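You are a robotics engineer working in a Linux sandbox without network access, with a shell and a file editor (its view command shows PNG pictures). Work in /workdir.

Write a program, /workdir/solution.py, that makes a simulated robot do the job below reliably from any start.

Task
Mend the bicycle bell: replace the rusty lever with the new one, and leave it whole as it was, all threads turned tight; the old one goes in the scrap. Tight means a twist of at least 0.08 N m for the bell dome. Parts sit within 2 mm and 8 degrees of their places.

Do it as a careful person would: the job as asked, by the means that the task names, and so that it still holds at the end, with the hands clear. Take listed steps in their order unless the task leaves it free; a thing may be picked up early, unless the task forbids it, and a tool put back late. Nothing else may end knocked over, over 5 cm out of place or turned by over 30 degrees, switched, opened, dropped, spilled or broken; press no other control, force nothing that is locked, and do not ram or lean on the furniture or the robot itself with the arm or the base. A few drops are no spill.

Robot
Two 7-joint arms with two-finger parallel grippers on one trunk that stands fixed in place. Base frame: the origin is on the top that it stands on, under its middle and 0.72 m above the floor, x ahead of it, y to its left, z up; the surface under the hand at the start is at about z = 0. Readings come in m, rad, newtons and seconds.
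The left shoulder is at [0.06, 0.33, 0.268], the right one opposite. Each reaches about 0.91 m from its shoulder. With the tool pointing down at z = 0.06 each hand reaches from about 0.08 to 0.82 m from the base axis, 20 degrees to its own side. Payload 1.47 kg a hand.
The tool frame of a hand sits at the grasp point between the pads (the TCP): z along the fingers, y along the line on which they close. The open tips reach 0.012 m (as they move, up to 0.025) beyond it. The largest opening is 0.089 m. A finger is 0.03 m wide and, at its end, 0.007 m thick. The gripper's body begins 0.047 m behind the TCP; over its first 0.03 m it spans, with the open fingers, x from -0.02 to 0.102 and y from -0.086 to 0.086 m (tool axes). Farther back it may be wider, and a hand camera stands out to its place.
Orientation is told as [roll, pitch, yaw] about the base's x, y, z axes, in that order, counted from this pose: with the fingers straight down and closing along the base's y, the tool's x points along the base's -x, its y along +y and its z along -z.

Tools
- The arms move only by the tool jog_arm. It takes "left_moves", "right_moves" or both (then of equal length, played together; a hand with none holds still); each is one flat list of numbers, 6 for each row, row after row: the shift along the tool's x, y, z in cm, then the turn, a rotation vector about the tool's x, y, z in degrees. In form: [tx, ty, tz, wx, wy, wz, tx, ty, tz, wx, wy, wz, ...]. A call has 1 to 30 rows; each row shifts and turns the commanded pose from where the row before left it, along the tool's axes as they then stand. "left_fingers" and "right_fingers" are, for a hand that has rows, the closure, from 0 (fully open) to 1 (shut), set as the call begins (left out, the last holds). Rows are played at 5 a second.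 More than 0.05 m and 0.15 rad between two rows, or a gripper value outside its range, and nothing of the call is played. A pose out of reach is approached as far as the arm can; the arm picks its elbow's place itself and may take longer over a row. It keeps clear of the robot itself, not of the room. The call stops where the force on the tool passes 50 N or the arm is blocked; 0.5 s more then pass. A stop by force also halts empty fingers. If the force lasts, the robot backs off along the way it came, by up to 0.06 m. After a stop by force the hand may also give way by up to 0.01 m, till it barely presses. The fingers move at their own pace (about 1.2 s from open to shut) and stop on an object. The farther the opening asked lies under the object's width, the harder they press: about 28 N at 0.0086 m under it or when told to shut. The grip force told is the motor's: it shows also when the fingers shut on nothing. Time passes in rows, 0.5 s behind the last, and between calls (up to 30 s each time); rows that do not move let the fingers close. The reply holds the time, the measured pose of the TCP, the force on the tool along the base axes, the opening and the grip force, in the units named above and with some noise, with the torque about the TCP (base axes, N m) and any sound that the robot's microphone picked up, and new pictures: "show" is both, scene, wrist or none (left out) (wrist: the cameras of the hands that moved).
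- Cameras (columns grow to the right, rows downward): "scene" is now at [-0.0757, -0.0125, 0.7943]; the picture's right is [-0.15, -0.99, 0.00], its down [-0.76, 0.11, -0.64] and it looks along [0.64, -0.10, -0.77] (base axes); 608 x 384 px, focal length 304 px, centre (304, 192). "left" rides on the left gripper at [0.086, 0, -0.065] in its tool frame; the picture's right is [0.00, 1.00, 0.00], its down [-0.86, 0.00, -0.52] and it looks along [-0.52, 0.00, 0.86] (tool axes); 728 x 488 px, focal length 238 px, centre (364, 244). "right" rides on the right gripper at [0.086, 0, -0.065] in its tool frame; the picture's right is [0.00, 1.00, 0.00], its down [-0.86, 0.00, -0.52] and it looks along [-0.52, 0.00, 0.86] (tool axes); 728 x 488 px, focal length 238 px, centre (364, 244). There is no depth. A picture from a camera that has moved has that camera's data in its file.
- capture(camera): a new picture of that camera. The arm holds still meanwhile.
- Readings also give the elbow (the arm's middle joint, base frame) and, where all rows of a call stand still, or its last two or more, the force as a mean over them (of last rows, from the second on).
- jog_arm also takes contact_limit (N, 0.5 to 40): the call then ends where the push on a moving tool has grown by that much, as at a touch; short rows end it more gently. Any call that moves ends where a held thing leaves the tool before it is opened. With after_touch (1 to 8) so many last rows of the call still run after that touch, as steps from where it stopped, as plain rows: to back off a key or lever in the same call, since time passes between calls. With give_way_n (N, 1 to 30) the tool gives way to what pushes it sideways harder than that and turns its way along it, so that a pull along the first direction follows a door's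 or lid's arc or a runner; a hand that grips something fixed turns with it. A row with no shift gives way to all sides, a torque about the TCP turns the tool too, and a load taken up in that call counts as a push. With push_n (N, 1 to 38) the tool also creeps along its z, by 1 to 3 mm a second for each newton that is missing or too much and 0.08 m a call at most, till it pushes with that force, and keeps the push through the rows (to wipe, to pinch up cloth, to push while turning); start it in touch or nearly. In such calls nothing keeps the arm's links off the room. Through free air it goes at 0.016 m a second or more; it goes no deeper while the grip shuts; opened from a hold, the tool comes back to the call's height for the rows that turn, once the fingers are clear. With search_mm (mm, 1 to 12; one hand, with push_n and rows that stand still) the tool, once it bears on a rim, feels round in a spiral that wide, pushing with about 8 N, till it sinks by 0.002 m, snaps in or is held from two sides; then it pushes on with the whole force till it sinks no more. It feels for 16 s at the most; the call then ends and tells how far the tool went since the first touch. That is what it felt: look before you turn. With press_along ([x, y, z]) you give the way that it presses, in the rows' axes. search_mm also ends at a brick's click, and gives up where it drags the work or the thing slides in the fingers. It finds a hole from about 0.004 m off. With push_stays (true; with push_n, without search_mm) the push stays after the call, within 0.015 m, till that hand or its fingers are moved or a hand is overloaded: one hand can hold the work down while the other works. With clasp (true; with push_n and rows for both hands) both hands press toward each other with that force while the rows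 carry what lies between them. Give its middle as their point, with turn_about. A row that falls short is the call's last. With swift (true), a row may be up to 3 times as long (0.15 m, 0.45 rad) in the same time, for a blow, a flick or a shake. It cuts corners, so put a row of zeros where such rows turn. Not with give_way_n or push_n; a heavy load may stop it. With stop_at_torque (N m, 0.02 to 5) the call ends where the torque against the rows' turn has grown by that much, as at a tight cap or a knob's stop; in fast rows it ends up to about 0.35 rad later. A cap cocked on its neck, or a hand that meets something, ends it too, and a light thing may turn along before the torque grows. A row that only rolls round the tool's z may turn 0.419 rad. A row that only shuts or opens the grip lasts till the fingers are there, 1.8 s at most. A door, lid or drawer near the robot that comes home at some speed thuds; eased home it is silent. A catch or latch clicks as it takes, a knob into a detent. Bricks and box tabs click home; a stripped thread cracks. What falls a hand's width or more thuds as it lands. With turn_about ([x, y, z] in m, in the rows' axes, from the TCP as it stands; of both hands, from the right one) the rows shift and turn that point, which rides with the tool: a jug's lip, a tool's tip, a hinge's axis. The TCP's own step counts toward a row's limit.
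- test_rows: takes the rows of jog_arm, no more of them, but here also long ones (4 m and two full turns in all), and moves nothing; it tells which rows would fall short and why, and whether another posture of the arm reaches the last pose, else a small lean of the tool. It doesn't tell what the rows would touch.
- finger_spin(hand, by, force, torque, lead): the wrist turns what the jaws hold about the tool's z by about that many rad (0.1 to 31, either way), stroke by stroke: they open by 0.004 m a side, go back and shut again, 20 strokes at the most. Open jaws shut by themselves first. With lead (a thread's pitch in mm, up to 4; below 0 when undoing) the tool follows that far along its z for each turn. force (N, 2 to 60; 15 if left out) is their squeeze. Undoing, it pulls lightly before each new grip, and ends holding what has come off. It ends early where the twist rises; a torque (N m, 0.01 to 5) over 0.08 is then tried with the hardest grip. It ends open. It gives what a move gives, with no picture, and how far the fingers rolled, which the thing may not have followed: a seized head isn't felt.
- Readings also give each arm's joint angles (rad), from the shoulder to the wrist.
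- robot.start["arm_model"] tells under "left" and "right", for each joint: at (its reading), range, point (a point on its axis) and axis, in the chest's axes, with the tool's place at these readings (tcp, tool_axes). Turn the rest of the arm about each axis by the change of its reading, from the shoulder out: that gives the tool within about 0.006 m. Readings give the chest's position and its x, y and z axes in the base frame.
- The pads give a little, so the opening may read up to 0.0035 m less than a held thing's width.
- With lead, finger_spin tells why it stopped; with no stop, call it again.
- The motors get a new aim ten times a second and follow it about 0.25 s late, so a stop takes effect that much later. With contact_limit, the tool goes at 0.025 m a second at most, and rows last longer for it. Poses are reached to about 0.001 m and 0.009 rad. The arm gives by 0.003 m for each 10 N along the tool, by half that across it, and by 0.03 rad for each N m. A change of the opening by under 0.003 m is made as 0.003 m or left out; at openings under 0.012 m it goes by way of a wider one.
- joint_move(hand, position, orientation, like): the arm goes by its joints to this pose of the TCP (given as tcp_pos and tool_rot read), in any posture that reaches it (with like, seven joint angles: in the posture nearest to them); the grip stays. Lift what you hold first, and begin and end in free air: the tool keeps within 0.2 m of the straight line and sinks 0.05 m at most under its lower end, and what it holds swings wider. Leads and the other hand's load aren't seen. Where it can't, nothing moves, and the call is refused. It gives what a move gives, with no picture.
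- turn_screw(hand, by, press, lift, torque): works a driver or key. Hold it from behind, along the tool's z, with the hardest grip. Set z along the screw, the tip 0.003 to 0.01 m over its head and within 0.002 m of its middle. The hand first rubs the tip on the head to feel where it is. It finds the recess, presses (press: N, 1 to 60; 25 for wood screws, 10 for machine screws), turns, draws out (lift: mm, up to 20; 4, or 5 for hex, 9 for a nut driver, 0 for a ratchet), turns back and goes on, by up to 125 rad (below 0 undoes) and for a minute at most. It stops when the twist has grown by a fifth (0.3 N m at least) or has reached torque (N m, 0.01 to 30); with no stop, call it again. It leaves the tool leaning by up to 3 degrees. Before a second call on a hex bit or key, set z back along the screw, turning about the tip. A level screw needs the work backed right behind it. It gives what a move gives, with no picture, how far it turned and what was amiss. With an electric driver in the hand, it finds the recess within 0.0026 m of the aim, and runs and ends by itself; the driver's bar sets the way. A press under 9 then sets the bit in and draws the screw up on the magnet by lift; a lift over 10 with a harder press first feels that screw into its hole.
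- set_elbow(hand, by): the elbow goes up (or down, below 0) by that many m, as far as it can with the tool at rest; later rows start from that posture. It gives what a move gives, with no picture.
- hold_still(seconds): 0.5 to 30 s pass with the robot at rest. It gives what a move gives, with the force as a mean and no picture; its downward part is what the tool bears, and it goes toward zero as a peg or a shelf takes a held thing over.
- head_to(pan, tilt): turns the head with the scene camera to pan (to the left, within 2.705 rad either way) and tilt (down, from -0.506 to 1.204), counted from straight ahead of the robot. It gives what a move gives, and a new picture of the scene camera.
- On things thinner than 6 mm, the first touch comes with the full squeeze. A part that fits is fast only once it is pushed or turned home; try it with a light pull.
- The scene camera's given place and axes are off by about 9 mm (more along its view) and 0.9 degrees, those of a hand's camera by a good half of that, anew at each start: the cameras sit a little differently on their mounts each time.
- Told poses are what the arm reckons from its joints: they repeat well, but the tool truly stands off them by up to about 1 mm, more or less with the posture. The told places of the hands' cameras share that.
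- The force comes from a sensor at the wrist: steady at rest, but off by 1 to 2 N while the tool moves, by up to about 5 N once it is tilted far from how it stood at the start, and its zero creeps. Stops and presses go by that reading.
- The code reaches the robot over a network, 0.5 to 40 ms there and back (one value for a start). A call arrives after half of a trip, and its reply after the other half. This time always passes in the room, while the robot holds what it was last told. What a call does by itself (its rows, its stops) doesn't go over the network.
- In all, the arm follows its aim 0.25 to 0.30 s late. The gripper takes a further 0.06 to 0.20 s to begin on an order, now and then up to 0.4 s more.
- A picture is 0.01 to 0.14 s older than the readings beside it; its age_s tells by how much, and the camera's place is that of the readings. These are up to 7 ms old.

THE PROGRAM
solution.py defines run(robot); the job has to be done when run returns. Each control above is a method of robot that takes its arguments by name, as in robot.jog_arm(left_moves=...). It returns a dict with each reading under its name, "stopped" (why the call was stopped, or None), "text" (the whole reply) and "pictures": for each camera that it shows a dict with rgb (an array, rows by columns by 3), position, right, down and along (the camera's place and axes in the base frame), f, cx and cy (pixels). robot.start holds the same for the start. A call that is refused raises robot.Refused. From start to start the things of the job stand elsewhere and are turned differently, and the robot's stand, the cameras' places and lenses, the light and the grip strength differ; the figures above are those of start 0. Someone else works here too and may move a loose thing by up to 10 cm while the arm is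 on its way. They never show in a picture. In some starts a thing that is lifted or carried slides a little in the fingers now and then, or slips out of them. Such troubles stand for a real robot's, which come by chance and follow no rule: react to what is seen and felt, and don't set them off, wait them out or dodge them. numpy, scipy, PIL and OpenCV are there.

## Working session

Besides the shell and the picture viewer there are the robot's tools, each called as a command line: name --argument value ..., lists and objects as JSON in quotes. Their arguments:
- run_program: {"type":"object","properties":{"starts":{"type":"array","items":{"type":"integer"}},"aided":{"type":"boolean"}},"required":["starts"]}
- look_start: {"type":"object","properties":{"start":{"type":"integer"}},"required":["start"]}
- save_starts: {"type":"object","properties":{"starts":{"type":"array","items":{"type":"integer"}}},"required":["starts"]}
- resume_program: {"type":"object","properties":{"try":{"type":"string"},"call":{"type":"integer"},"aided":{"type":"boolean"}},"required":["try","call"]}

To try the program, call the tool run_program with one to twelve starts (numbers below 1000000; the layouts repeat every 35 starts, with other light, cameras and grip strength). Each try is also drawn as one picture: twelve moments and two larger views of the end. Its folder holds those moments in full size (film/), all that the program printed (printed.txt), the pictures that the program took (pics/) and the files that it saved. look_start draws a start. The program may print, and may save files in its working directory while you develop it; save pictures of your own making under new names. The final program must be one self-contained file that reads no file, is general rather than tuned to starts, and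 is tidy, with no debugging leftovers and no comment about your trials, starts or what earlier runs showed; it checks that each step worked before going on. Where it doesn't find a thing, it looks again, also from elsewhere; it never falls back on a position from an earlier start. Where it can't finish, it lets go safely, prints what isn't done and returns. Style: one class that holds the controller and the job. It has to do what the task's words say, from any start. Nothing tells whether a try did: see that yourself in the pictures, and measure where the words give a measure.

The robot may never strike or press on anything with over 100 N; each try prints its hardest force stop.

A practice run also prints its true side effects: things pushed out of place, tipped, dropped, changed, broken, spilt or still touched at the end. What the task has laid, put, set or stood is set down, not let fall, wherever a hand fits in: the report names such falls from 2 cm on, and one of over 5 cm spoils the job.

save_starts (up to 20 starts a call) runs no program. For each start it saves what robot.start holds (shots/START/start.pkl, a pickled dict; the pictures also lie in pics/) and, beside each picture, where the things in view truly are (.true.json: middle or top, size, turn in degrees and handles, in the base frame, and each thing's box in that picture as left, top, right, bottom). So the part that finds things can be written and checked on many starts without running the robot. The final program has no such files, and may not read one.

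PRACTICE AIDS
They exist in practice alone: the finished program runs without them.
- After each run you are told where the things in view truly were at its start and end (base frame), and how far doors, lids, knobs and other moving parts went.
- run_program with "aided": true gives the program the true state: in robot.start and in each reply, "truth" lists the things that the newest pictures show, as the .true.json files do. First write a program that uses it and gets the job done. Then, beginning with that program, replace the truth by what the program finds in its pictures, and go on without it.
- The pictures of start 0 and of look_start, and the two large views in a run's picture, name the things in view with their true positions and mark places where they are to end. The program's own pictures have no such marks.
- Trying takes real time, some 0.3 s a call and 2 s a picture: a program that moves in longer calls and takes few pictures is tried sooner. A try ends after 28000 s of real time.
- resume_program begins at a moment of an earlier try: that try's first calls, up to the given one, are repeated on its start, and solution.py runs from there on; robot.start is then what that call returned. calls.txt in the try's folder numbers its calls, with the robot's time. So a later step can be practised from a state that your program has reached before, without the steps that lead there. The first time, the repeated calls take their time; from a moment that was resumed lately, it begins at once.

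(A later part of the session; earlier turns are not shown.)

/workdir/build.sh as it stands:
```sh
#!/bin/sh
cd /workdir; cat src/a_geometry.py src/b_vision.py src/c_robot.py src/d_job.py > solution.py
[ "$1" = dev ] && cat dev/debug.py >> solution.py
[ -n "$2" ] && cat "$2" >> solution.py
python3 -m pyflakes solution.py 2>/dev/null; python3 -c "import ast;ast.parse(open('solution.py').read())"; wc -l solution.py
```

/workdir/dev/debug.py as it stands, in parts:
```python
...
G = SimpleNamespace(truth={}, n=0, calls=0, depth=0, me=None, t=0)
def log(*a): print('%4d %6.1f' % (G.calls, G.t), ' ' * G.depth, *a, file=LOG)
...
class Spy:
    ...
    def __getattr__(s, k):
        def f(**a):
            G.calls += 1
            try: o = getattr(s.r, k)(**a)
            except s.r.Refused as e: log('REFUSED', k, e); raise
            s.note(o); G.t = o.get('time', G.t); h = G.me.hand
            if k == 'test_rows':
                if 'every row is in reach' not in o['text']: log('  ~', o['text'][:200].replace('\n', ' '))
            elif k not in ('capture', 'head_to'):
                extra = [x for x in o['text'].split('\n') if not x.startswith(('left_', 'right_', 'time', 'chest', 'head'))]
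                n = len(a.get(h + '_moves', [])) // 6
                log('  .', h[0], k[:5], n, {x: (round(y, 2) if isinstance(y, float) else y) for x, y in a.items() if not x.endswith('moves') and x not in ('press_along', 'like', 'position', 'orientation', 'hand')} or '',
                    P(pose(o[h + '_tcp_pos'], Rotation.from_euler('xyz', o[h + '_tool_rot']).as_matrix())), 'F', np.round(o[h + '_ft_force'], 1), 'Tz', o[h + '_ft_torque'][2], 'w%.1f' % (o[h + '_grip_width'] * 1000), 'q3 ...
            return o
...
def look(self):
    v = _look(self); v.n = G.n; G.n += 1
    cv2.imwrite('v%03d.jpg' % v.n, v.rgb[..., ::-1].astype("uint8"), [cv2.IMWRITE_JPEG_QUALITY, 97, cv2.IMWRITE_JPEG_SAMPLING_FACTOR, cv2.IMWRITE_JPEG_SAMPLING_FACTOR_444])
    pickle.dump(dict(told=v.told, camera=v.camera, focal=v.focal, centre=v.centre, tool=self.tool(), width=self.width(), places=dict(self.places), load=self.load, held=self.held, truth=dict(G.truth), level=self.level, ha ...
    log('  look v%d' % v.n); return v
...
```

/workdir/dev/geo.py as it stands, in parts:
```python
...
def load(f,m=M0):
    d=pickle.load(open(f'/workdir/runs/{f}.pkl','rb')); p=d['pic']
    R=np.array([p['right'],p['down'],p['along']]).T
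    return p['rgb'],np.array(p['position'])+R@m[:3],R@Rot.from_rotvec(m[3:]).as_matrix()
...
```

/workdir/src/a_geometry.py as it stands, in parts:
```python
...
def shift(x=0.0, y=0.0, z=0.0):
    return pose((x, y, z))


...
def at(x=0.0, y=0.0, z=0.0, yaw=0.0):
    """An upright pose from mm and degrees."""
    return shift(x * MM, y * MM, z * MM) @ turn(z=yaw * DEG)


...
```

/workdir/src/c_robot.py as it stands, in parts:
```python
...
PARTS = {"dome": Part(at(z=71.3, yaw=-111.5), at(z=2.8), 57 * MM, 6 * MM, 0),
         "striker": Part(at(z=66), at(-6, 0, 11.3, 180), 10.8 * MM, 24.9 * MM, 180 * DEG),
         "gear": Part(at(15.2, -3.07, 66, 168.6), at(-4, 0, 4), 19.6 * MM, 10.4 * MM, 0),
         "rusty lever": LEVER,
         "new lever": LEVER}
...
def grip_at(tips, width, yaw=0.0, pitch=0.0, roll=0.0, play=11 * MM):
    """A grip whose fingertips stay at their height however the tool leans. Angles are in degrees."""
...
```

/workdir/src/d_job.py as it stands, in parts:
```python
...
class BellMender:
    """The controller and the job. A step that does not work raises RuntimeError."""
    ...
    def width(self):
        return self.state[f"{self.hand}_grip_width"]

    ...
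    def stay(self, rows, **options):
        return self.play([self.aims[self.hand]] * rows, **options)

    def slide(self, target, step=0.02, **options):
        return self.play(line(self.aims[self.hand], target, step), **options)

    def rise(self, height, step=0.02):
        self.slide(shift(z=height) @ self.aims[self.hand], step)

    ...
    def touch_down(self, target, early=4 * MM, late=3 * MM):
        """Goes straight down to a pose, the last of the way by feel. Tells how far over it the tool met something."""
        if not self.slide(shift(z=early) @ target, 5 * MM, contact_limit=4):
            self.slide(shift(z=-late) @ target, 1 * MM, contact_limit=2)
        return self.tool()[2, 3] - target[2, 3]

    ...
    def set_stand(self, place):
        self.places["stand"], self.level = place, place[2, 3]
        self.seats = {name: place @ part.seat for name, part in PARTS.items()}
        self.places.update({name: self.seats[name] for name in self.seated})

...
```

```bash
cd /workdir; grep -v '  \. ' runs/015_start0/log.txt | cut -c1-210; ls runs/015_start0 | head -20 | tr '\n' ' '; du -sh runs/015_start0; df -h . | tail -1
```

```text
   0    0.0  SURVEY
   0    0.0   FIND_BELL
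   0    0.0    USE right
   7   13.8      look v0
  10   17.3      look v1
  13   20.9      look v2
  16   24.5      look v3
  16   24.5     fit bell v3 share 0.92 (551.5 -69.3 -0.2 y0.3 t0.0) moved [5.9 1.7 -0.2 0.0 0.0 0.3] mount [3.6 1.2 -2.2 0.3 0.3 0.1] 
  19   29.6     look v4
  22   33.1     look v5
  25   36.7     look v6
  28   40.3     look v7
  28   40.3     fit bell v7 share 0.87 (551.5 -69.6 -0.1 y-0.1 t0.0) moved [0.0 -0.3 0.1 0.0 0.0 -0.4] mount [3.4 2.1 -0.9 0.5 0.1 0.5] 
  28   40.3   FEEL_DOME
  34   53.4    -> feel_dome 0.09690000000000003
  34   53.4     fit bell v7 share 0.87 (551.5 -69.6 0.3 y-0.2 t0.0) moved [0.0 -0.0 0.0 0.0 0.0 -0.0] mount [3.4 2.3 -1.3 0.5 0.1 0.5] 
  34   53.4   LOCATE tray
  34   53.4      fit tray v4 share 0.76 (818.5 -60.9 0.3 y-1.7 t0.0) moved [-2.2 -0.8 0.0 0.0 0.0 -1.7]  TRUE [0.81, -0.06, 0.012] y0.0 t0
  34   53.4      fit tray v0 share 0.67 (814.5 -59.1 0.3 y0.4 t0.0) moved [3.6 1.7 0.0 0.0 0.0 0.4]  TRUE [0.81, -0.06, 0.012] y0.0 t0
  34   53.4      fit tray v3 share 0.72 (816.3 -60.6 0.3 y-0.1 t0.0) moved [3.4 1.2 0.0 0.0 0.0 -0.1]  TRUE [0.81, -0.06, 0.012] y0.0 t0
  34   53.4    -> locate True
  34   53.4   LOCATE new lever
  34   53.4      fit new lever v6 share 1.00 (382.9 -175.8 0.3 y0.5 t0.0) moved [-2.5 0.4 0.0 0.0 0.0 0.5]  TRUE [0.392, -0.171, 0.007] y112.0 t0
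  34   53.4      fit new lever v5 share 0.96 (383.4 -179.2 0.3 y6.3 t0.0) moved [-0.3 1.6 0.0 0.0 0.0 -3.7]  TRUE [0.392, -0.171, 0.007] y112.0 t0
  34   53.4      fit new lever v0 share 0.96 (384.0 -176.4 0.3 y1.0 t0.0) moved [-1.0 0.0 0.0 0.0 0.0 1.0]  TRUE [0.392, -0.171, 0.007] y112.0 t0
  34   53.4    -> locate True
  34   53.4   place stand (551.5 -69.6 0.3 y-0.2 t0.0) TRUE [0.55, -0.07, 0.084] y0.0 t0
  34   53.4   place rusty lever (544.4 -87.4 66.3 y-111.7 t0.0) TRUE [0.544, -0.098, 0.073] y0.0 t0
  34   53.4   place striker (551.5 -69.6 66.3 y-0.2 t0.0) 
  34   53.4   place dome (551.5 -69.6 71.6 y-111.7 t0.0) TRUE [0.55, -0.07, 0.084] y0.0 t0
  34   53.4   place gear (566.7 -72.7 66.3 y168.4 t0.0) 
  34   53.4   place leaflet (620.0 170.0 -0.2 y6.0 t0.0) TRUE [0.45, 0.551, 0.133] y180.0 t0
  34   53.4   place tray (818.5 -60.9 0.3 y-1.7 t0.0) TRUE [0.81, -0.06, 0.012] y0.0 t0
  34   53.4   place new lever (382.9 -175.8 0.3 y0.5 t0.0) TRUE [0.392, -0.171, 0.007] y112.0 t0
  34   53.4  SET_ASIDE dome
  34   53.4   TAKE dome
  34   53.4    REACH_SEAT dome
  37   58.9    CLOSE_ON dome
  39   62.6    UNSCREW
 100  193.1   LAY_DOWN
 103  195.9      look v8
 103  195.9    MEASURE_LOAD
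 103  195.9       fit dome v8 share 0.98 (610.5 -170.3 58.5 y-111.0 t0.9) moved [0.1 0.7 -0.9 -0.1 0.9 0.5]  TRUE [0.609, -0.171, 0.07] y-37.0 t0
 103  195.9     -> measure_load True
 103  195.9     held vs grip [0.1 0.7 -0.9 -0.1 0.9 0.5]
 106  200.2    LET_GO
 109  204.0  SET_ASIDE striker
 109  204.0   TAKE striker
 109  204.0    REACH_SEAT striker
 112  207.3       look v9
 112  207.3       fit striker v9 share 0.98 (551.1 -69.5 66.3 y-0.1 t0.0) moved [-0.5 0.1 0.0 0.0 0.0 0.1]  TRUE [0.55, -0.07, 0.075] y0.0 t0
 113  208.3    CLOSE_ON striker
 116  214.7   LAY_DOWN
 119  216.7      look v10
 119  216.7    MEASURE_LOAD
 119  216.7       fit striker v10 share 0.92 (520.3 -170.5 60.7 y-0.4 t0.6) moved [-0.2 0.0 -0.0 -0.0 -0.4 -0.3]  TRUE [0.519, -0.171, 0.069] y0.0 t0
 119  216.7     -> measure_load True
 119  216.7     held vs grip [-0.3 0.0 0.0 -0.2 -0.6 -0.3]
 122  221.0    LET_GO
 125  225.0  SET_ASIDE gear
 125  225.0   TAKE gear
 125  225.0    REACH_SEAT gear
 128  227.9    CLOSE_ON gear
 131  234.7   LAY_DOWN
 134  237.0      look v11
 134  237.0    MEASURE_LOAD
 134  237.0       fit gear v11 share 0.88 (429.0 -20.6 59.5 y168.5 t2.4) moved [0.6 -0.1 -0.1 0.2 2.3 0.1]  TRUE [0.428, -0.021, 0.065] y12.0 t0
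 134  237.0     -> measure_load True
 134  237.0     held vs grip [0.6 -0.1 0.1 0.4 2.3 -0.2]
 137  241.8    LET_GO
 140  245.5  SCRAP rusty lever
 140  245.5   TAKE rusty lever
 140  245.5    REACH_SEAT rusty lever
 143  249.3       look v12
 143  249.3       fit rusty lever v12 share 0.90 (543.0 -86.8 66.3 y-111.7 t0.0) moved [-0.0 -1.5 0.0 0.0 0.0 -0.0]  TRUE [0.544, -0.098, 0.073] y0.0 t0
 144  250.3    CLOSE_ON rusty lever
 150  259.8     look v13
 150  259.8   LOCATE tray
 150  259.8      fit tray v13 share 0.36 (815.0 -60.0 0.3 y-0.2 t0.0) moved [-3.5 0.8 0.0 0.0 0.0 1.5]  TRUE [0.81, -0.06, 0.012] y0.0 t0
 150  259.8      fit tray v13 share 0.80 (811.1 -59.9 0.3 y-0.2 t0.0) moved [-1.0 -0.7 0.0 0.0 0.0 -8.5]  TRUE [0.81, -0.06, 0.012] y0.0 t0
 150  259.8      fit tray v13 share 0.03 (790.5 -54.1 0.3 y88.3 t0.0) moved [0.0 -0.4 0.0 0.0 0.0 0.0]  TRUE [0.81, -0.06, 0.012] y0.0 t0
 150  259.8    -> locate True
 153  266.4   LET_GO
 157  270.4     look v14
 157  270.4  INSTALL new lever
 157  270.4   TAKE new lever
 157  270.4    PICK new lever
 160  275.4       look v15
 160  275.4     LOCATE new lever
 160  275.4        fit new lever v15 share 0.89 (384.7 -176.7 0.3 y0.8 t0.0) moved [1.9 -0.9 0.0 0.0 0.0 0.3]  TRUE [0.392, -0.171, 0.007] y112.0 t0
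 160  275.4      -> locate True
 161  276.4     CLOSE_ON new lever
 164  281.1     -> pick True
 165  281.1     look v16
 165  281.1   MEASURE_LOAD
 165  281.1      fit new lever v16 share 0.81 (384.1 -176.4 60.6 y-1.6 t0.5) moved [-0.5 0.3 0.5 0.3 0.3 -2.5]  TRUE [0.392, -0.17, 0.067] y110.0 t0
 165  281.1    -> measure_load True
 165  281.1    held vs grip [0.4 0.3 -0.5 0.1 0.2 -2.3]
 168  285.4     look v17
 168  285.4   MEASURE_LOAD
 168  285.4      fit new lever v17 share 0.75 (545.1 -86.5 101.5 y-111.6 t0.4) moved [-1.0 0.3 -0.1 0.2 0.5 0.0]  TRUE [0.547, -0.098, 0.108] y1.0 t1
 168  285.4    -> measure_load True
 168  285.4    held vs grip [-0.6 0.6 -0.6 0.3 0.6 -2.2]
 168  285.4   SLIP_ON new lever
 171  292.2    -> slip_on True
 171  292.2   LET_GO
 174  296.1  INSTALL gear
 174  296.1   TAKE gear
 174  296.1    PICK gear
 177  300.3       look v18
 177  300.3     LOCATE gear
 177  300.3        fit gear v18 share 0.84 (430.1 -19.4 0.3 y168.4 t0.0) moved [-0.0 -0.6 0.0 0.0 0.0 -0.0]  TRUE [0.429, -0.021, 0.006] y12.0 t0
 177  300.3      -> locate True
 178  301.3     CLOSE_ON gear
 181  306.5     -> pick True
 182  306.5     look v19
 182  306.5   MEASURE_LOAD
 182  306.5      fit gear v19 share 0.81 (429.9 -20.0 59.9 y168.3 t2.2) moved [-0.0 -0.1 -0.2 0.1 2.1 -0.1]  TRUE [0.429, -0.02, 0.066] y11.0 t0
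 182  306.5    -> measure_load True
 182  306.5    held vs grip [-0.1 -0.1 0.3 0.2 2.6 0.3]
 185  308.9     look v20
 185  308.9   MEASURE_LOAD
 185  308.9      fit gear v20 share 0.81 (567.0 -73.9 100.0 y168.2 t0.9) moved [-0.3 -0.0 -0.1 -0.2 1.0 -0.1]  TRUE [0.566, -0.074, 0.106] y11.0 t2
 185  308.9    -> measure_load True
 185  308.9    held vs grip [-0.5 -0.1 0.2 0.0 3.5 0.1]
 185  308.9   SLIP_ON gear
 188  315.7    -> slip_on True
 188  315.7   LET_GO
 191  319.7  INSTALL striker
 191  319.7   TAKE striker
 191  319.7    PICK striker
 194  322.0       look v21
 194  322.0     LOCATE striker
 194  322.0        fit striker v21 share 0.96 (519.0 -169.6 0.3 y-0.2 t0.0) moved [-1.0 0.4 0.0 0.0 0.0 -0.1]  TRUE [0.517, -0.17, 0.009] y0.0 t0
 194  322.0      -> locate True
 195  323.0     CLOSE_ON striker
 198  327.8     -> pick True
 199  327.8     look v22
 199  327.8   MEASURE_LOAD
 199  327.8      fit striker v22 share 0.90 (517.6 -170.1 60.8 y0.0 t0.3) moved [-0.9 0.2 -0.0 -0.3 -0.1 0.2]  TRUE [0.517, -0.17, 0.07] y0.0 t0
 199  327.8    -> measure_load True
 199  327.8    held vs grip [-1.3 0.2 0.2 -0.2 -0.0 0.3]
 202  329.9     look v23
 202  329.9   MEASURE_LOAD
 202  329.9      fit striker v23 share 0.88 (552.1 -69.8 100.9 y-0.0 t0.5) moved [0.3 0.2 -0.0 -0.2 -0.1 -0.1]  TRUE [0.551, -0.07, 0.11] y0.0 t0
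 202  329.9    -> measure_load True
 202  329.9    held vs grip [-1.1 0.4 0.2 -0.4 -0.1 0.2]
 202  329.9   SLIP_ON striker
 205  338.7    -> slip_on True
 205  338.7   LET_GO
 208  342.5  STRAIGHTEN new lever
 208  342.5   REACH_SEAT new lever
 211  345.6      look v24
 211  345.6      fit new lever v24 share 1.00 (544.4 -87.5 66.3 y-111.8 t0.0) moved [0.1 -0.0 0.0 0.0 0.0 -0.1]  TRUE [0.545, -0.098, 0.073] y1.0 t0
 213  347.7  STRAIGHTEN striker
 213  347.7   REACH_SEAT striker
 216  350.6      look v25
 216  350.6      fit striker v25 share 0.99 (551.3 -69.7 66.3 y-0.3 t0.0) moved [-0.2 -0.1 0.0 0.0 0.0 -0.2]  TRUE [0.55, -0.07, 0.075] y0.0 t0
 218  352.5  INSTALL dome
 218  352.5   TAKE dome
 218  352.5    PICK dome
 221  356.9       look v26
 221  356.9     LOCATE dome
 221  356.9        fit dome v26 share 0.97 (609.4 -169.9 0.3 y-111.5 t0.0) moved [0.1 -0.6 0.0 0.0 0.0 0.0]  TRUE [0.609, -0.17, 0.013] y-37.0 t0
 221  356.9      -> locate True
 222  358.0     CLOSE_ON dome
 225  363.0     -> pick True
 226  363.0     look v27
 226  363.0   MEASURE_LOAD
 226  363.0      fit dome v27 share 0.99 (610.1 -169.2 60.9 y-111.1 t0.6) moved [-0.5 0.3 0.5 0.0 0.6 0.5]  TRUE [0.609, -0.17, 0.073] y-37.0 t0
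 226  363.0    -> measure_load True
 226  363.0    held vs grip [-1.6 0.3 -0.1 -0.1 0.4 0.7]
 229  365.0     look v28
 229  365.0   MEASURE_LOAD
 229  365.0      fit dome v28 share 0.98 (551.3 -70.1 107.7 y-111.2 t0.4) moved [-0.1 0.2 0.2 -0.0 0.5 0.5]  TRUE [0.55, -0.071, 0.119] y-38.0 t1
 229  365.0    -> measure_load True
 229  365.0    held vs grip [-1.7 0.5 0.1 -0.2 0.9 1.2]
 229  365.0   SLIP_ON dome
 232  371.7    -> slip_on True
 232  371.7   SCREW_ON
 288  518.9    TIGHTEN
 296  528.5     -> tighten True
 296  528.5   LET_GO
 299  532.1  FEEL_DOME
 305  540.5   -> feel_dome 0.09700000000000004
 306  542.6  END real 658 s cpu 12
calls.txt film film.png log.txt pics printed.txt solution.py v000.jpg v000.pkl v001.jpg v001.pkl v002.jpg v002.pkl v003.jpg v003.pkl v004.jpg v004.pkl v005.jpg v005.pkl v006.jpg 25M	runs/015_start0
/dev/vda        252G  1.8G   80G   3% /
```

View /workdir/runs/015_start0/film.png

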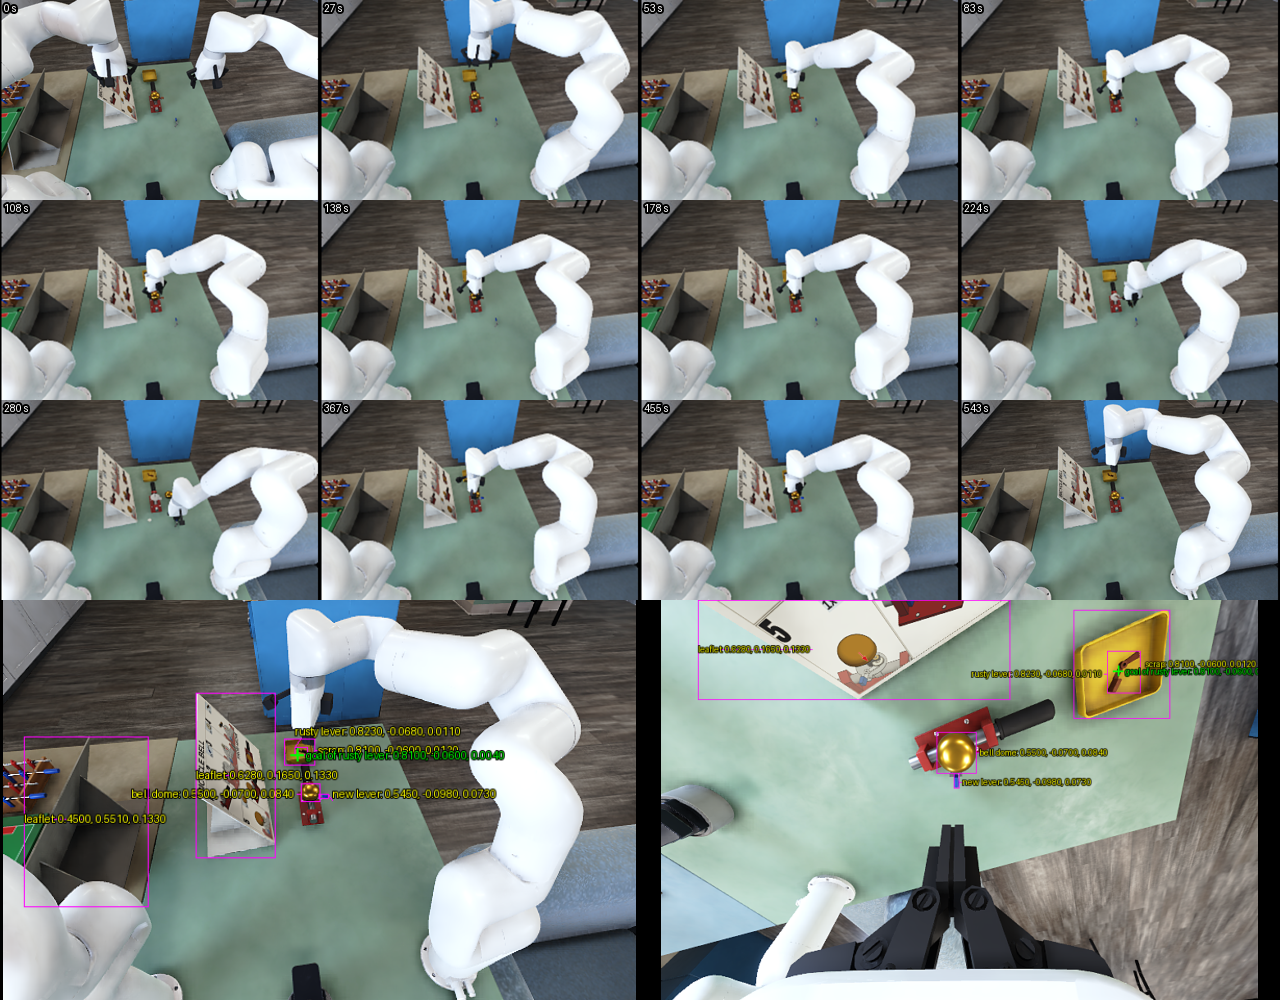

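```bash
cd /workdir; cp -r src /workdir/dev/src_v1; python3 - <<'E'
import pickle,glob
for f in sorted(glob.glob('runs/015_start0/v*.pkl'))[7:]:
    d=pickle.load(open(f,'rb')); t=d['truth'].get('double gear'); print(f[-8:],t and (t['centre'],t['yaw'],t['tilt'],t['size']))
print(d['truth']['bell dome'], d['truth'].keys())
E
grep '  \. ' runs/015_start0/log.txt | awk '($1>=30 && $1<=50)||($1>=94&&$1<=106)||($1>=128&&$1<=137)||($1>=148&&$1<=156)||($1>=168&&$1<=171)||($1>=185&&$1<=188)||($1>=202&&$1<=205)||($1>=229&&$1<=240)||($1>=284&&$1<=297)' | cut -c1-250 | sed 's/  */ /g; s/right_fingers/f/; s/contact_limit/cl/'
```

```text
v007.pkl None
v008.pkl ([0.565, -0.073, 0.072], 0.0, 0, [0.019, 0.02, 0.012])
v009.pkl ([0.565, -0.073, 0.072], 0.0, 0, [0.019, 0.02, 0.012])
v010.pkl ([0.565, -0.073, 0.072], 0.0, 0, [0.019, 0.02, 0.012])
v011.pkl ([0.428, -0.021, 0.065], 12.0, 0, [0.019, 0.02, 0.012])
v012.pkl ([0.429, -0.021, 0.006], 12.0, 0, [0.019, 0.02, 0.012])
v013.pkl ([0.429, -0.021, 0.006], 12.0, 0, [0.019, 0.02, 0.012])
v014.pkl ([0.429, -0.021, 0.006], 12.0, 0, [0.019, 0.02, 0.012])
v015.pkl ([0.429, -0.021, 0.006], 12.0, 0, [0.019, 0.02, 0.012])
v016.pkl ([0.429, -0.021, 0.006], 12.0, 0, [0.019, 0.02, 0.012])
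v017.pkl ([0.429, -0.021, 0.006], 12.0, 0, [0.019, 0.02, 0.012])
v018.pkl ([0.429, -0.021, 0.006], 12.0, 0, [0.019, 0.02, 0.012])
v019.pkl ([0.429, -0.02, 0.066], 11.0, 0, [0.019, 0.02, 0.012])
v020.pkl ([0.566, -0.074, 0.106], 11.0, 2, [0.019, 0.02, 0.012])
v021.pkl ([0.565, -0.073, 0.072], 9.0, 0, [0.019, 0.02, 0.012])
v022.pkl ([0.565, -0.073, 0.072], 9.0, 0, [0.019, 0.02, 0.012])
v023.pkl ([0.565, -0.073, 0.072], 9.0, 0, [0.019, 0.02, 0.012])
v024.pkl ([0.565, -0.073, 0.072], 11.0, 0, [0.019, 0.02, 0.012])
v025.pkl ([0.565, -0.073, 0.072], 11.0, 0, [0.019, 0.02, 0.012])
v026.pkl ([0.565, -0.073, 0.072], 11.0, 0, [0.019, 0.02, 0.012])
v027.pkl ([0.565, -0.073, 0.072], 11.0, 0, [0.019, 0.02, 0.012])
v028.pkl ([0.565, -0.073, 0.072], 11.0, 0, [0.019, 0.02, 0.012])
{'name': 'bell dome', 'centre': [0.55, -0.071, 0.119], 'size': [0.058, 0.058, 0.026], 'yaw': -38.0, 'tilt': 1, 'foot_top_z': [0.106, 0.132]} dict_keys(['new lever', 'bell dome', 'rusty lever', 'bikebell scrap', 'leaflet', 'scrap', 'double gear', 'striker'])
 30 48.0 . r jog_a 26 {'f': 1.0} (551.3 -69.8 140.6 y-111.8 t0.3) F [-0.2 0.2 0.2] Tz -0.01 w0.0 q3 -0.05 right joints allow a turn about the tool's z of: [4.363, -2.443]
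 31 49.4 . r jog_a 4 (551.2 -69.6 140.9 y-111.9 t0.2) F [-0.2 0.2 0.3] Tz 0.0 w0.0 q3 -0.05 right joints allow a turn about the tool's z of: [4.363, -2.443]
 32 50.5 . r jog_a 3 {'cl': 4} (551.9 -69.4 126.8 y-111.9 t0.3) F [-0.2 0. -0.1] Tz -0.01 w0.0 q3 -0.05 right joints allow a turn about the tool's z of: [4.363, -2.443]
 33 52.7 . r jog_a 13 {'cl': 2} (551.6 -69.4 121.5 y-111.9 t0.3) F [-0.2 -0.4 0.4] Tz 0.0 w0.0 q3 -0.05 right joints allow a turn about the tool's z of: [4.363, -2.967] stopped in row 8 (right hand): the force on the tool changed 
 34 53.4 . r jog_a 1 (551.2 -69.5 140.9 y-111.9 t0.3) F [-0.2 -0.2 -0.4] Tz 0.0 w0.0 q3 -0.05 right joints allow a turn about the tool's z of: [4.363, -2.443]
 36 58.0 . r jog_a 3 {'f': 0.24} (551.3 -69.9 156.5 y-111.5 t0.2) F [ 0.2 -0.1 -0.1] Tz -0.01 w67.7 q3 -0.05 right joints allow a turn about the tool's z of: [4.363, -2.443]
 37 58.9 . r jog_a 2 (551.6 -69.5 126.4 y-111.5 t0.2) F [-0.3 -0.5 0.2] Tz 0.0 w68.0 q3 -0.04 right joints allow a turn about the tool's z of: [4.363, -2.443]
 38 60.9 . r jog_a 7 {'cl': 4, 'f': 0.24} (551.7 -69.1 96.3 y-111.5 t0.2) F [-0.2 0. 0. ] Tz 0.0 w68.0 q3 -0.04 right joints allow a turn about the tool's z of: [4.363, -2.967]
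 39 62.6 . r jog_a 4 {'f': 0.47} (551.0 -68.8 96.4 y-111.4 t0.2) F [-2.5 0.8 0.6] Tz 0.01 w57.2 q3 -0.04 right joints allow a turn about the tool's z of: [4.363, -2.967]
 40 64.5 . r jog_a 4 {'f': 0.24} (551.7 -69.5 96.7 y-111.4 t0.2) F [-0.4 0.1 0. ] Tz 0.0 w67.7 q3 -0.04 right joints allow a turn about the tool's z of: [4.363, -2.967]
 41 66.3 . r jog_a 6 (551.7 -69.0 96.2 y-156.4 t0.3) F [-0.8 0. -0.1] Tz -0.01 w67.7 q3 -0.15 right joints allow a turn about the tool's z of: [3.665, -3.665]
 42 68.2 . r jog_a 4 {'f': 0.47} (551.8 -69.3 96.2 y-156.4 t0.2) F [-0.2 -0.6 0.2] Tz -0.02 w57.6 q3 -0.15 right joints allow a turn about the tool's z of: [3.665, -3.665]
 43 71.2 . r jog_a 12 (550.2 -68.6 96.5 y-66.0 t0.2) F [-3.6 1.5 0.7] Tz -0.02 w57.6 q3 0.09 right joints allow a turn about the tool's z of: [5.236, -2.094]
 44 72.5 . r jog_a 5 {'cl': 2.5} (550.2 -68.6 96.5 y-66.2 t0.2) F [-3.5 -0.1 -0.3] Tz -0.01 w57.6 q3 0.09 right joints allow a turn about the tool's z of: [5.236, -2.094] stopped in row 4 (right hand): the force on the tool change
 45 74.0 . r jog_a 4 {'f': 0.24} (551.3 -69.2 97.5 y-66.2 t0.2) F [-0.2 0. -0.3] Tz -0.01 w67.7 q3 0.09 right joints allow a turn about the tool's z of: [5.236, -2.094]
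 46 76.9 . r jog_a 12 (552.5 -69.8 97.2 y-156.5 t0.3) F [-0.1 -0.2 0.1] Tz 0.0 w67.7 q3 -0.15 right joints allow a turn about the tool's z of: [3.665, -3.665]
 47 78.8 . r jog_a 4 {'f': 0.47} (552.1 -69.2 97.6 y-156.4 t0.4) F [-0.9 1.9 1. ] Tz -0.01 w57.6 q3 -0.15 right joints allow a turn about the tool's z of: [3.665, -3.665]
 48 81.8 . r jog_a 12 (549.9 -68.1 97.8 y-66.3 t0.3) F [-5.4 2.6 1.6] Tz -0.02 w57.6 q3 0.09 right joints allow a turn about the tool's z of: [5.236, -2.094]
 49 83.0 . r jog_a 5 {'cl': 2.5} (549.8 -68.1 97.8 y-66.3 t0.3) F [-0.3 0.9 -0.3] Tz -0.01 w57.6 q3 0.09 right joints allow a turn about the tool's z of: [5.236, -2.094] stopped in row 4 (right hand): the force on the tool change
 50 84.5 . r jog_a 4 {'f': 0.24} (549.8 -68.1 97.8 y-66.3 t0.3) F [-0.1 -0.2 -0.4] Tz 0.0 w67.7 q3 0.09 right joints allow a turn about the tool's z of: [5.236, -2.094]
 94 179.2 . r jog_a 5 {'cl': 2.5} (549.9 -68.1 101.0 y-66.8 t0.2) F [-0.5 0.5 -0.2] Tz -0.01 w56.0 q3 0.13 right joints allow a turn about the tool's z of: [5.061, -2.094] stopped in row 4 (right hand): the force on the tool chang
 95 180.9 . r jog_a 4 {'f': 0.24} (549.9 -68.1 100.9 y-66.8 t0.2) F [-0.1 -0.4 -0.1] Tz -0.01 w68.4 q3 0.13 right joints allow a turn about the tool's z of: [5.061, -2.094]
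 96 183.8 . r jog_a 12 (551.6 -69.9 99.8 y-156.7 t0.1) F [0. 0.2 0.3] Tz -0.01 w68.4 q3 -0.11 right joints allow a turn about the tool's z of: [3.491, -3.665]
 97 185.7 . r jog_a 4 {'f': 0.47} (551.3 -69.5 99.9 y-156.6 t0.2) F [-0.6 0.8 0.2] Tz -0.01 w56.0 q3 -0.11 right joints allow a turn about the tool's z of: [3.491, -3.665]
 98 188.7 . r jog_a 12 (550.7 -69.1 100.0 y-66.5 t0.2) F [-3.3 0.2 1.2] Tz -0.01 w56.0 q3 0.13 right joints allow a turn about the tool's z of: [5.061, -2.094]
 99 190.2 . r jog_a 5 {'cl': 2.5} (551.2 -69.1 103.5 y-66.5 t0.2) F [-0.5 -0.2 -0.2] Tz -0.01 w56.0 q3 0.14 right joints allow a turn about the tool's z of: [5.061, -2.094]
 100 193.1 . r jog_a 12 {'cl': 10} (550.5 -69.1 138.8 y-66.5 t0.2) F [-0.5 0.1 -0.7] Tz -0.01 w56.0 q3 0.14 right joints allow a turn about the tool's z of: [5.061, -1.745]
 102 195.9 . r jog_a 10 (610.0 -170.0 84.2 y-111.5 t0.2) F [-0.3 -0.2 -1.2] Tz 0.0 w56.0 q3 -0.02 right joints allow a turn about the tool's z of: [4.538, -2.793]
 104 196.9 . r jog_a 2 (609.4 -168.7 55.2 y-112.0 t1.0) F [-0.1 0.1 -0.1] Tz 0.0 w56.0 q3 -0.02 right joints allow a turn about the tool's z of: [4.538, -2.793]
 105 198.4 . r jog_a 5 {'cl': 4} (610.0 -169.2 30.9 y-112.0 t1.0) F [-0.2 -0.3 -0.3] Tz 0.0 w56.0 q3 -0.02 right joints allow a turn about the tool's z of: [4.538, -2.793]
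 106 200.2 . r jog_a 11 {'cl': 2} (609.8 -169.1 27.4 y-112.0 t1.0) F [-0.8 0. 0.2] Tz 0.01 w56.0 q3 -0.02 right joints allow a turn about the tool's z of: [4.538, -2.793] stopped in row 6 (right hand): the force on the tool change
 128 227.9 . r jog_a 2 (570.9 -73.4 126.2 y168.7 t0.2) F [ 0.1 0.2 -0.2] Tz 0.0 w30.8 q3 -0.12 right joints allow a turn about the tool's z of: [2.967, -4.363]
 129 229.8 . r jog_a 7 {'cl': 4, 'f': 0.66} (570.6 -73.8 95.9 y168.7 t0.2) F [ 0.1 -0.2 -0.2] Tz -0.01 w30.8 q3 -0.12 right joints allow a turn about the tool's z of: [2.967, -4.363]
 130 231.7 . r jog_a 4 {'f': 0.89} (570.6 -73.8 95.8 y168.7 t0.2) F [-0.1 -0.4 -0.3] Tz -0.01 w19.6 q3 -0.12 right joints allow a turn about the tool's z of: [2.967, -4.363]
 131 234.7 . r jog_a 12 {'cl': 10} (570.2 -74.0 130.4 y168.7 t0.1) F [-0.1 -0.1 -0.1] Tz -0.01 w19.6 q3 -0.12 right joints allow a turn about the tool's z of: [2.967, -4.363]
 133 237.0 . r jog_a 9 (433.5 -21.7 89.1 y168.7 t0.2) F [ 0.2 -0.1 -0.4] Tz 0.0 w19.6 q3 -0.04 right joints allow a turn about the tool's z of: [2.269, -4.538]
 135 238.0 . r jog_a 2 (435.5 -21.8 59.2 y168.7 t2.3) F [-0.3 0. -0.1] Tz -0.01 w19.6 q3 -0.03 right joints allow a turn about the tool's z of: [2.793, -4.538]
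 136 239.6 . r jog_a 5 {'cl': 4} (435.2 -22.0 34.8 y168.7 t2.3) F [-0.1 -0.2 -0.5] Tz 0.0 w19.6 q3 -0.02 right joints allow a turn about the tool's z of: [2.967, -4.538]
 137 241.8 . r jog_a 12 {'cl': 2} (435.3 -21.7 29.5 y168.7 t2.3) F [ 0.1 -0.3 0.3] Tz -0.02 w19.6 q3 -0.02 right joints allow a turn about the tool's z of: [2.967, -4.538] stopped in row 9 (right hand): the force on the tool changed
 149 259.8 . r jog_a 12 (798.3 -86.0 96.9 y-113.2 t25.3) F [-0.4 -0.7 -0.1] Tz 0.03 w6.8 q3 -0.02 right joints allow a turn about the tool's z of: [4.189, -2.618]
 151 263.0 . r jog_a 11 {'cl': 4} (797.3 -86.5 42.4 y-113.2 t25.1) F [-0.3 -0.3 0.1] Tz 0.02 w6.8 q3 -0.01 right joints allow a turn about the tool's z of: [4.363, -2.618]
 152 265.7 . r jog_a 10 {'cl': 2} (797.8 -86.2 35.3 y-113.2 t25.1) F [0.1 0.2 0.6] Tz -0.02 w6.8 q3 -0.01 right joints allow a turn about the tool's z of: [4.363, -2.618] stopped in row 10 (right hand): the force on the tool changed b
 153 266.4 . r jog_a 1 (797.6 -86.2 37.0 y-113.2 t25.0) F [ 0. -0.1 -0.3] Tz -0.01 w6.8 q3 -0.01 right joints allow a turn about the tool's z of: [4.363, -2.618]
 154 268.1 . r jog_a 4 {'f': 0.8} (797.6 -86.2 37.0 y-113.2 t25.1) F [ 0. -0.1 -0.2] Tz 0.0 w18.0 q3 -0.01 right joints allow a turn about the tool's z of: [4.363, -2.618]
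 155 269.3 . r jog_a 3 (797.3 -86.1 46.8 y-113.2 t25.0) F [ 0.3 0. -0.2] Tz 0.0 w18.0 q3 -0.01 right joints allow a turn about the tool's z of: [4.363, -2.618]
 156 270.4 . r jog_a 3 (797.4 -86.3 96.4 y-113.2 t25.0) F [-0.1 0.1 -0.8] Tz -0.02 w18.0 q3 -0.01 right joints allow a turn about the tool's z of: [4.189, -2.618]
 169 287.0 . r jog_a 5 (533.5 -116.0 109.5 y-109.2 t0.9) F [ 0.2 -0.1 0. ] Tz -0.01 w6.8 q3 0.33 right joints allow a turn about the tool's z of: [4.014, -2.967]
 170 288.8 . r jog_a 14 {'cl': 1.5} (534.4 -115.7 105.5 y-109.3 t0.7) F [-0.3 -0.2 0.7] Tz 0.0 w6.8 q3 0.33 right joints allow a turn about the tool's z of: [4.014, -2.967] stopped in row 7 (right hand): the force on the tool change
 171 292.2 . r jog_a 14 {'push_n': 4, 'give_way_n': 1} (532.4 -115.3 97.2 y-109.1 t0.4) F [-2.5 -0.2 3.5] Tz 0.06 w7.2 q3 0.33 right joints allow a turn about the tool's z of: [4.014, -2.967]
 186 310.3 . r jog_a 4 (571.8 -74.9 109.7 y168.0 t4.0) F [-0.2 -0.1 -0.1] Tz 0.0 w19.6 q3 0.22 right joints allow a turn about the tool's z of: [2.618, -4.189]
 187 313.1 . r jog_a 17 {'cl': 1.5} (571.8 -74.3 98.4 y168.0 t4.0) F [-1. 0.2 -0.1] Tz 0.01 w19.3 q3 0.21 right joints allow a turn about the tool's z of: [2.967, -4.189] stopped in row 12 (right hand): the force on the tool change
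 188 315.7 . r jog_a 10 {'push_n': 4, 'give_way_n': 1} (571.7 -74.1 95.5 y168.0 t3.8) F [-1.5 -0.4 5. ] Tz 0.01 w19.3 q3 0.21 right joints allow a turn about the tool's z of: [2.967, -4.189]
 203 330.9 . r jog_a 2 (547.1 -71.0 132.9 y179.8 t0.5) F [-0.2 -0.3 0. ] Tz 0.0 w11.2 q3 0.24 right joints allow a turn about the tool's z of: [2.618, -4.189]
 204 332.9 . r jog_a 30 {'cl': 1.5} (546.8 -70.4 126.5 y179.8 t0.5) F [-0.2 0.1 0.1] Tz 0.0 w11.2 q3 0.24 right joints allow a turn about the tool's z of: [2.618, -4.189] stopped in row 8 (right hand): the force on the tool changed
 205 338.7 . r jog_a 26 {'push_n': 4, 'give_way_n': 1} (546.2 -70.1 102.9 y179.9 t0.2) F [0.7 0.7 2.9] Tz 0.0 w11.2 q3 0.24 right joints allow a turn about the tool's z of: [3.142, -4.189]
 230 366.6 . r jog_a 5 (550.6 -71.0 108.4 y-112.9 t1.1) F [ 0. -0.2 -0.7] Tz 0.01 w56.0 q3 0.36 right joints allow a turn about the tool's z of: [3.84, -2.967]
 231 369.2 . r jog_a 12 {'cl': 1.5} (550.1 -70.6 99.2 y-112.9 t1.0) F [0.1 0.1 0.4] Tz 0.0 w56.0 q3 0.36 right joints allow a turn about the tool's z of: [3.84, -2.967] stopped in row 11 (right hand): the force on the tool changed by
 232 371.7 . r jog_a 10 {'push_n': 4, 'give_way_n': 1} (550.1 -70.6 99.1 y-112.9 t1.0) F [-0.9 0.3 3.3] Tz -0.01 w56.0 q3 0.36 right joints allow a turn about the tool's z of: [3.84, -2.967]
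 233 373.5 . r jog_a 4 {'f': 0.24} (550.1 -71.5 96.2 y-112.9 t1.0) F [-0.1 -0.6 0. ] Tz 0.01 w67.7 q3 0.36 right joints allow a turn about the tool's z of: [3.84, -2.967]
 234 375.2 . r jog_a 6 (550.6 -69.0 99.5 y-66.8 t0.2) F [ 0.2 0.3 -0.4] Tz 0.0 w67.7 q3 0.50 right joints allow a turn about the tool's z of: [5.061, -2.094]
 235 377.1 . r jog_a 4 {'f': 0.47} (550.3 -69.4 99.5 y-66.9 t0.3) F [-2.2 -0.9 0. ] Tz 0.01 w58.0 q3 0.50 right joints allow a turn about the tool's z of: [5.061, -2.094]
 236 380.9 . r jog_a 16 {'push_n': 3, 'stop_at_torque': 0.07} (551.0 -69.8 99.1 y-157.0 t0.1) F [-1.1 -0.8 2.4] Tz 0.02 w58.0 q3 0.23 right joints allow a turn about the tool's z of: [3.491, -3.665]
 237 382.6 . r jog_a 4 {'f': 0.24} (551.0 -69.7 98.0 y-157.0 t0.1) F [-0.1 -0.1 -0.2] Tz 0.01 w68.0 q3 0.23 right joints allow a turn about the tool's z of: [3.491, -3.665]
 238 385.5 . r jog_a 12 (550.6 -69.7 97.2 y-66.2 t0.2) F [ 0. 0.2 -0.3] Tz 0.0 w68.0 q3 0.50 right joints allow a turn about the tool's z of: [5.236, -2.094]
 239 387.4 . r jog_a 4 {'f': 0.47} (550.4 -69.5 98.7 y-66.2 t0.1) F [-1.4 -0.6 0.7] Tz 0.01 w58.0 q3 0.50 right joints allow a turn about the tool's z of: [5.236, -2.094]
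 240 391.2 . r jog_a 16 {'push_n': 3, 'stop_at_torque': 0.07} (550.9 -69.7 98.5 y-156.4 t0.1) F [-1.2 -0.2 2.6] Tz 0.01 w58.0 q3 0.22 right joints allow a turn about the tool's z of: [3.665, -3.665]
 284 510.1 . r jog_a 16 {'push_n': 3, 'stop_at_torque': 0.07} (554.2 -68.1 109.3 y-156.5 t1.2) F [-5.4 -3.7 2. ] Tz 0.02 w51.1 q3 0.19 right joints allow a turn about the tool's z of: [3.491, -3.665]
 285 512.2 . r jog_a 4 {'f': 0.24} (554.2 -68.2 109.3 y-156.4 t1.2) F [-0.1 -0.3 -0.5] Tz 0.02 w67.7 q3 0.19 right joints allow a turn about the tool's z of: [3.491, -3.665]
 286 515.1 . r jog_a 12 (553.3 -68.3 99.6 y-66.8 t0.5) F [-0.1 -0.1 -0.2] Tz 0.02 w67.7 q3 0.46 right joints allow a turn about the tool's z of: [5.061, -2.094]
 287 517.1 . r jog_a 4 {'f': 0.47} (550.5 -69.3 98.9 y-67.2 t0.2) F [-7.3 -3.1 3.1] Tz 0.0 w56.0 q3 0.46 right joints allow a turn about the tool's z of: [5.061, -2.094]
 288 518.9 . r jog_a 16 {'push_n': 3, 'stop_at_torque': 0.07} (550.9 -69.1 98.8 y-96.5 t0.3) F [-0.4 -0.5 -0.5] Tz -0.02 w56.0 q3 0.36 right joints allow a turn about the tool's z of: [4.712, -2.618] stopped in row 7 (right hand): the torque gr
 289 520.6 . r jog_a 4 {'f': 0.24} (550.9 -69.1 98.8 y-96.4 t0.3) F [ 0.1 -0.2 -0.6] Tz 0.02 w67.7 q3 0.36 right joints allow a turn about the tool's z of: [4.712, -2.618]
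 290 522.0 . r jog_a 4 (551.2 -69.4 99.1 y-66.3 t0.3) F [ 0.1 -0.1 -0.3] Tz 0.01 w67.7 q3 0.46 right joints allow a turn about the tool's z of: [5.236, -2.094]
 291 523.9 . r jog_a 4 {'f': 0.47} (550.5 -69.5 98.9 y-66.3 t0.3) F [-2.4 -1.4 0.5] Tz 0.02 w56.0 q3 0.46 right joints allow a turn about the tool's z of: [5.236, -2.094]
 292 524.8 . r jog_a 2 (550.5 -69.5 98.9 y-69.0 t0.2) F [-3.2 -1.2 0.7] Tz 0.12 w56.0 q3 0.45 right joints allow a turn about the tool's z of: [5.061, -2.269]
 293 525.8 . r jog_a 2 (550.5 -69.5 98.9 y-72.0 t0.2) F [-3.3 -1.5 0.7] Tz 0.13 w56.0 q3 0.44 right joints allow a turn about the tool's z of: [5.061, -2.269]
 294 526.7 . r jog_a 2 (550.5 -69.5 98.9 y-74.9 t0.2) F [-2.9 -1.4 0.9] Tz 0.15 w56.0 q3 0.43 right joints allow a turn about the tool's z of: [4.538, -2.269]
 295 527.6 . r jog_a 2 (550.5 -69.5 98.9 y-78.2 t0.3) F [-3.3 -1.2 1.1] Tz 0.16 w56.0 q3 0.42 right joints allow a turn about the tool's z of: [4.887, -2.443]
 296 528.5 . r jog_a 2 (550.6 -69.5 98.9 y-81.0 t0.2) F [-3.1 -1.3 0.5] Tz 0.17 w56.0 q3 0.41 right joints allow a turn about the tool's z of: [4.887, -2.443]
 297 530.1 . r jog_a 4 {'f': 0.24} (551.9 -69.7 99.1 y-81.4 t0.2) F [-0.1 -0.3 -0.6] Tz 0.01 w67.7 q3 0.41 right joints allow a turn about the tool's z of: [4.887, -2.443]
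```

```bash
cd /workdir; sed -i "s/(('left_', 'right_', 'time', 'chest', 'head'))/(('left', 'right', 'time', 'chest', 'head'))/; s/extra = \[x for x in o\['text'\]/extra = [x.replace('the force on the tool', 'F') for x in o['text']/" dev/debug.py; cat > dev/lg.sh <<'E'
#!/bin/sh
# lg.sh RUN FROM TO : condensed log
awk -v a=$2 -v b=$3 '$1>=a && $1<=b' /workdir/runs/$1*/log.txt | sed -E "s/right joints allow[^]]*\]//; s/  */ /g; s/(right|left)_fingers/f/; s/contact_limit/cl/; s/ jog_a//; s/'//g; s/stopped in row/STOP/; s/\((right|left) hand\)//" | cut -c1-${4:-170}
E
chmod +x dev/lg.sh; dev/lg.sh 015 241 284 | grep -v 'f: 0.24'
cat > dev/x_gear.py <<'E'
def run(robot):
    r = Spy(robot); m = BellMender(r); m.set_stand(at(551.5, -69.6, 0.3, -0.2))
    part = PARTS['gear']; seat = m.seats['gear']
    m.rise(0.08)
    m.slide(shift(z=.06) @ seat @ grip_at(part.tips, part.width).tool, opening=.03)
    m.look()
    for y in (11.4, 8, 4, 0, -4, -8, -12, -16, -12, -4, 4, 11.4, 16, 20):
        g = grip_at(at(yaw=y) @ part.tips, part.width); t = seat @ g.tool
        m.slide(shift(z=.01) @ t, opening=.026); m.slide(t, .005, contact_limit=4)
        a = G.truth['double gear']['yaw']; m.stay(5, opening=.01); b = G.truth['double gear']['yaw']; w = m.width()
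        m.rise(.004); c = G.truth['double gear']['yaw']; m.rise(-.004); m.stay(3, opening=.026)
        print('tool', round(y - 11.4, 1), 'before', a, 'gripped', b, 'lifted', c, 'rel', round(c - y + 11.4, 1), 'after', G.truth['double gear']['yaw'], w, 'lever', G.truth['rusty lever']['yaw'])
E
./build.sh dev dev/x_gear.py
```

```text
 242 395.8 . r 12 (551.4 -69.8 96.5 y-66.5 t0.3) F [-0.2 0.2 0.1] Tz 0.01 w68.0 q3 0.49 
 243 397.8 . r 4 {f: 0.47} (550.5 -69.7 96.4 y-66.5 t0.2) F [-2.7 -0.9 0.9] Tz 0.01 w58.0 q3 0.49 
 244 401.6 . r 16 {push_n: 3, stop_at_torque: 0.07} (550.7 -69.7 96.2 y-156.8 t0.1) F [-4.2 -2.6 2.8] Tz 0.02 w58.0 q3 0.21 
 246 406.4 . r 12 (552.1 -69.9 95.6 y-66.2 t0.6) F [-0.5 -0.1 -0.3] Tz 0.0 w68.0 q3 0.48 
 247 408.2 . r 4 {f: 0.47} (550.8 -70.1 95.2 y-66.7 t0.4) F [-3.5 -1.8 0.6] Tz 0.01 w58.0 q3 0.48 
 248 411.9 . r 16 {push_n: 3, stop_at_torque: 0.07} (550.7 -69.9 94.9 y-156.3 t0.2) F [-6.3 -2.8 4.6] Tz 0.01 w58.0 q3 0.21 
 250 417.0 . r 12 (553.6 -68.4 95.4 y-66.5 t0.6) F [-0.4 0. -0.3] Tz 0.0 w68.0 q3 0.47 
 251 418.9 . r 4 {f: 0.47} (550.6 -69.5 94.3 y-67.0 t0.3) F [-7. -2.9 1.7] Tz 0.01 w58.0 q3 0.47 
 252 422.6 . r 16 {push_n: 3, stop_at_torque: 0.07} (551.1 -69.6 93.9 y-156.0 t0.3) F [-8.3 -2.9 3.2] Tz 0.01 w58.0 q3 0.20 
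 254 427.8 . r 12 (554.5 -68.8 96.5 y-67.0 t0.5) F [-0.3 -0.5 -0.4] Tz 0.01 w68.0 q3 0.47 
 255 429.8 . r 4 {f: 0.47} (550.6 -69.8 95.1 y-66.9 t0.4) F [-8.6 -3.9 2.5] Tz 0.02 w58.0 q3 0.47 
 256 433.5 . r 16 {push_n: 3, stop_at_torque: 0.07} (551.0 -69.6 94.8 y-156.7 t0.2) F [-9.8 -4.5 2.9] Tz 0.01 w58.0 q3 0.20 
 258 438.6 . r 12 (555.1 -68.1 97.4 y-66.5 t1.0) F [-0.5 -0.1 0.4] Tz 0.0 w68.0 q3 0.47 
 259 440.5 . r 4 {f: 0.47} (550.8 -69.8 96.0 y-66.9 t0.2) F [-10.6 -5. 2.7] Tz 0.03 w58.0 q3 0.47 
 260 444.2 . r 16 {push_n: 3, stop_at_torque: 0.07} (551.0 -69.7 95.8 y-156.3 t0.4) F [-10.6 -3.8 1.7] Tz 0.04 w58.0 q3 0.19 
 262 449.3 . r 12 (555.4 -68.2 99.0 y-66.6 t0.8) F [-0.2 0.2 -0.2] Tz 0.01 w68.0 q3 0.46 
 263 451.2 . r 4 {f: 0.47} (551.0 -71.0 96.8 y-67.1 t0.6) F [-9.8 -5.6 2.4] Tz 0.01 w56.9 q3 0.46 
 264 455.3 . r 16 {push_n: 3, stop_at_torque: 0.07} (550.7 -69.9 96.6 y-156.2 t0.0) F [-12.2 -7.1 2. ] Tz 0.02 w56.0 q3 0.19 
 266 460.4 . r 12 (555.5 -66.3 98.7 y-66.7 t0.9) F [-4.1 -0.2 0.2] Tz -0.02 w68.4 q3 0.46 
 267 462.3 . r 4 {f: 0.47} (550.2 -68.6 98.9 y-66.6 t0.4) F [-16.9 -6.6 7.3] Tz -0.01 w56.0 q3 0.47 
 268 466.1 . r 16 {push_n: 3, stop_at_torque: 0.07} (552.2 -69.2 98.7 y-156.7 t0.3) F [-12.8 -4.6 2.9] Tz 0.03 w56.0 q3 0.19 
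 270 471.1 . r 12 (556.7 -68.7 101.2 y-67.0 t0.9) F [-2.8 0. 0.8] Tz 0.0 w68.0 q3 0.46 
 271 473.1 . r 4 {f: 0.47} (551.2 -70.8 103.3 y-66.7 t0.4) F [-17.9 -8.9 11.9] Tz 0.02 w55.6 q3 0.46 
 272 477.2 . r 16 {push_n: 3, stop_at_torque: 0.07} (555.5 -67.9 110.7 y-156.5 t1.1) F [-5.6 -1.3 2. ] Tz 0.03 w50.8 q3 0.20 
 274 482.3 . r 12 (553.9 -68.1 99.6 y-66.9 t0.6) F [ 0. -0.3 -0.3] Tz 0.02 w68.0 q3 0.46 
 275 484.2 . r 4 {f: 0.47} (550.5 -69.2 99.0 y-66.9 t0.1) F [-8. -3.8 3. ] Tz 0.01 w56.0 q3 0.46 
 276 487.9 . r 16 {push_n: 3, stop_at_torque: 0.07} (551.5 -69.4 99.0 y-156.3 t0.3) F [-8.5 -2.7 2.5] Tz 0.04 w56.0 q3 0.19 
 278 493.0 . r 12 (555.2 -69.3 99.6 y-67.3 t0.7) F [ 0.2 0.2 -0.7] Tz 0.02 w67.7 q3 0.45 
 279 494.7 . r 4 {f: 0.47} (550.6 -69.7 98.6 y-67.1 t0.1) F [-10. -4.2 3.1] Tz 0.03 w56.0 q3 0.46 
 280 498.4 . r 16 {push_n: 3, stop_at_torque: 0.07} (550.9 -69.8 98.5 y-156.4 t0.2) F [-10.9 -5.5 4.1] Tz 0.03 w56.0 q3 0.19 
 282 503.5 . r 12 (557.0 -69.5 100.1 y-66.9 t0.6) F [-1.5 -0.7 1.7] Tz 0.0 w68.8 q3 0.45 
 283 505.4 . r 4 {f: 0.47} (551.7 -71.4 101.9 y-66.9 t0.9) F [-15. -8.8 10.6] Tz 0.04 w56.9 q3 0.45 
 284 510.1 . r 16 {push_n: 3, stop_at_torque: 0.07} (554.2 -68.1 109.3 y-156.5 t1.2) F [-5.4 -3.7 2. ] Tz 0.02 w51.1 q3 0.19 
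1230 solution.py
```

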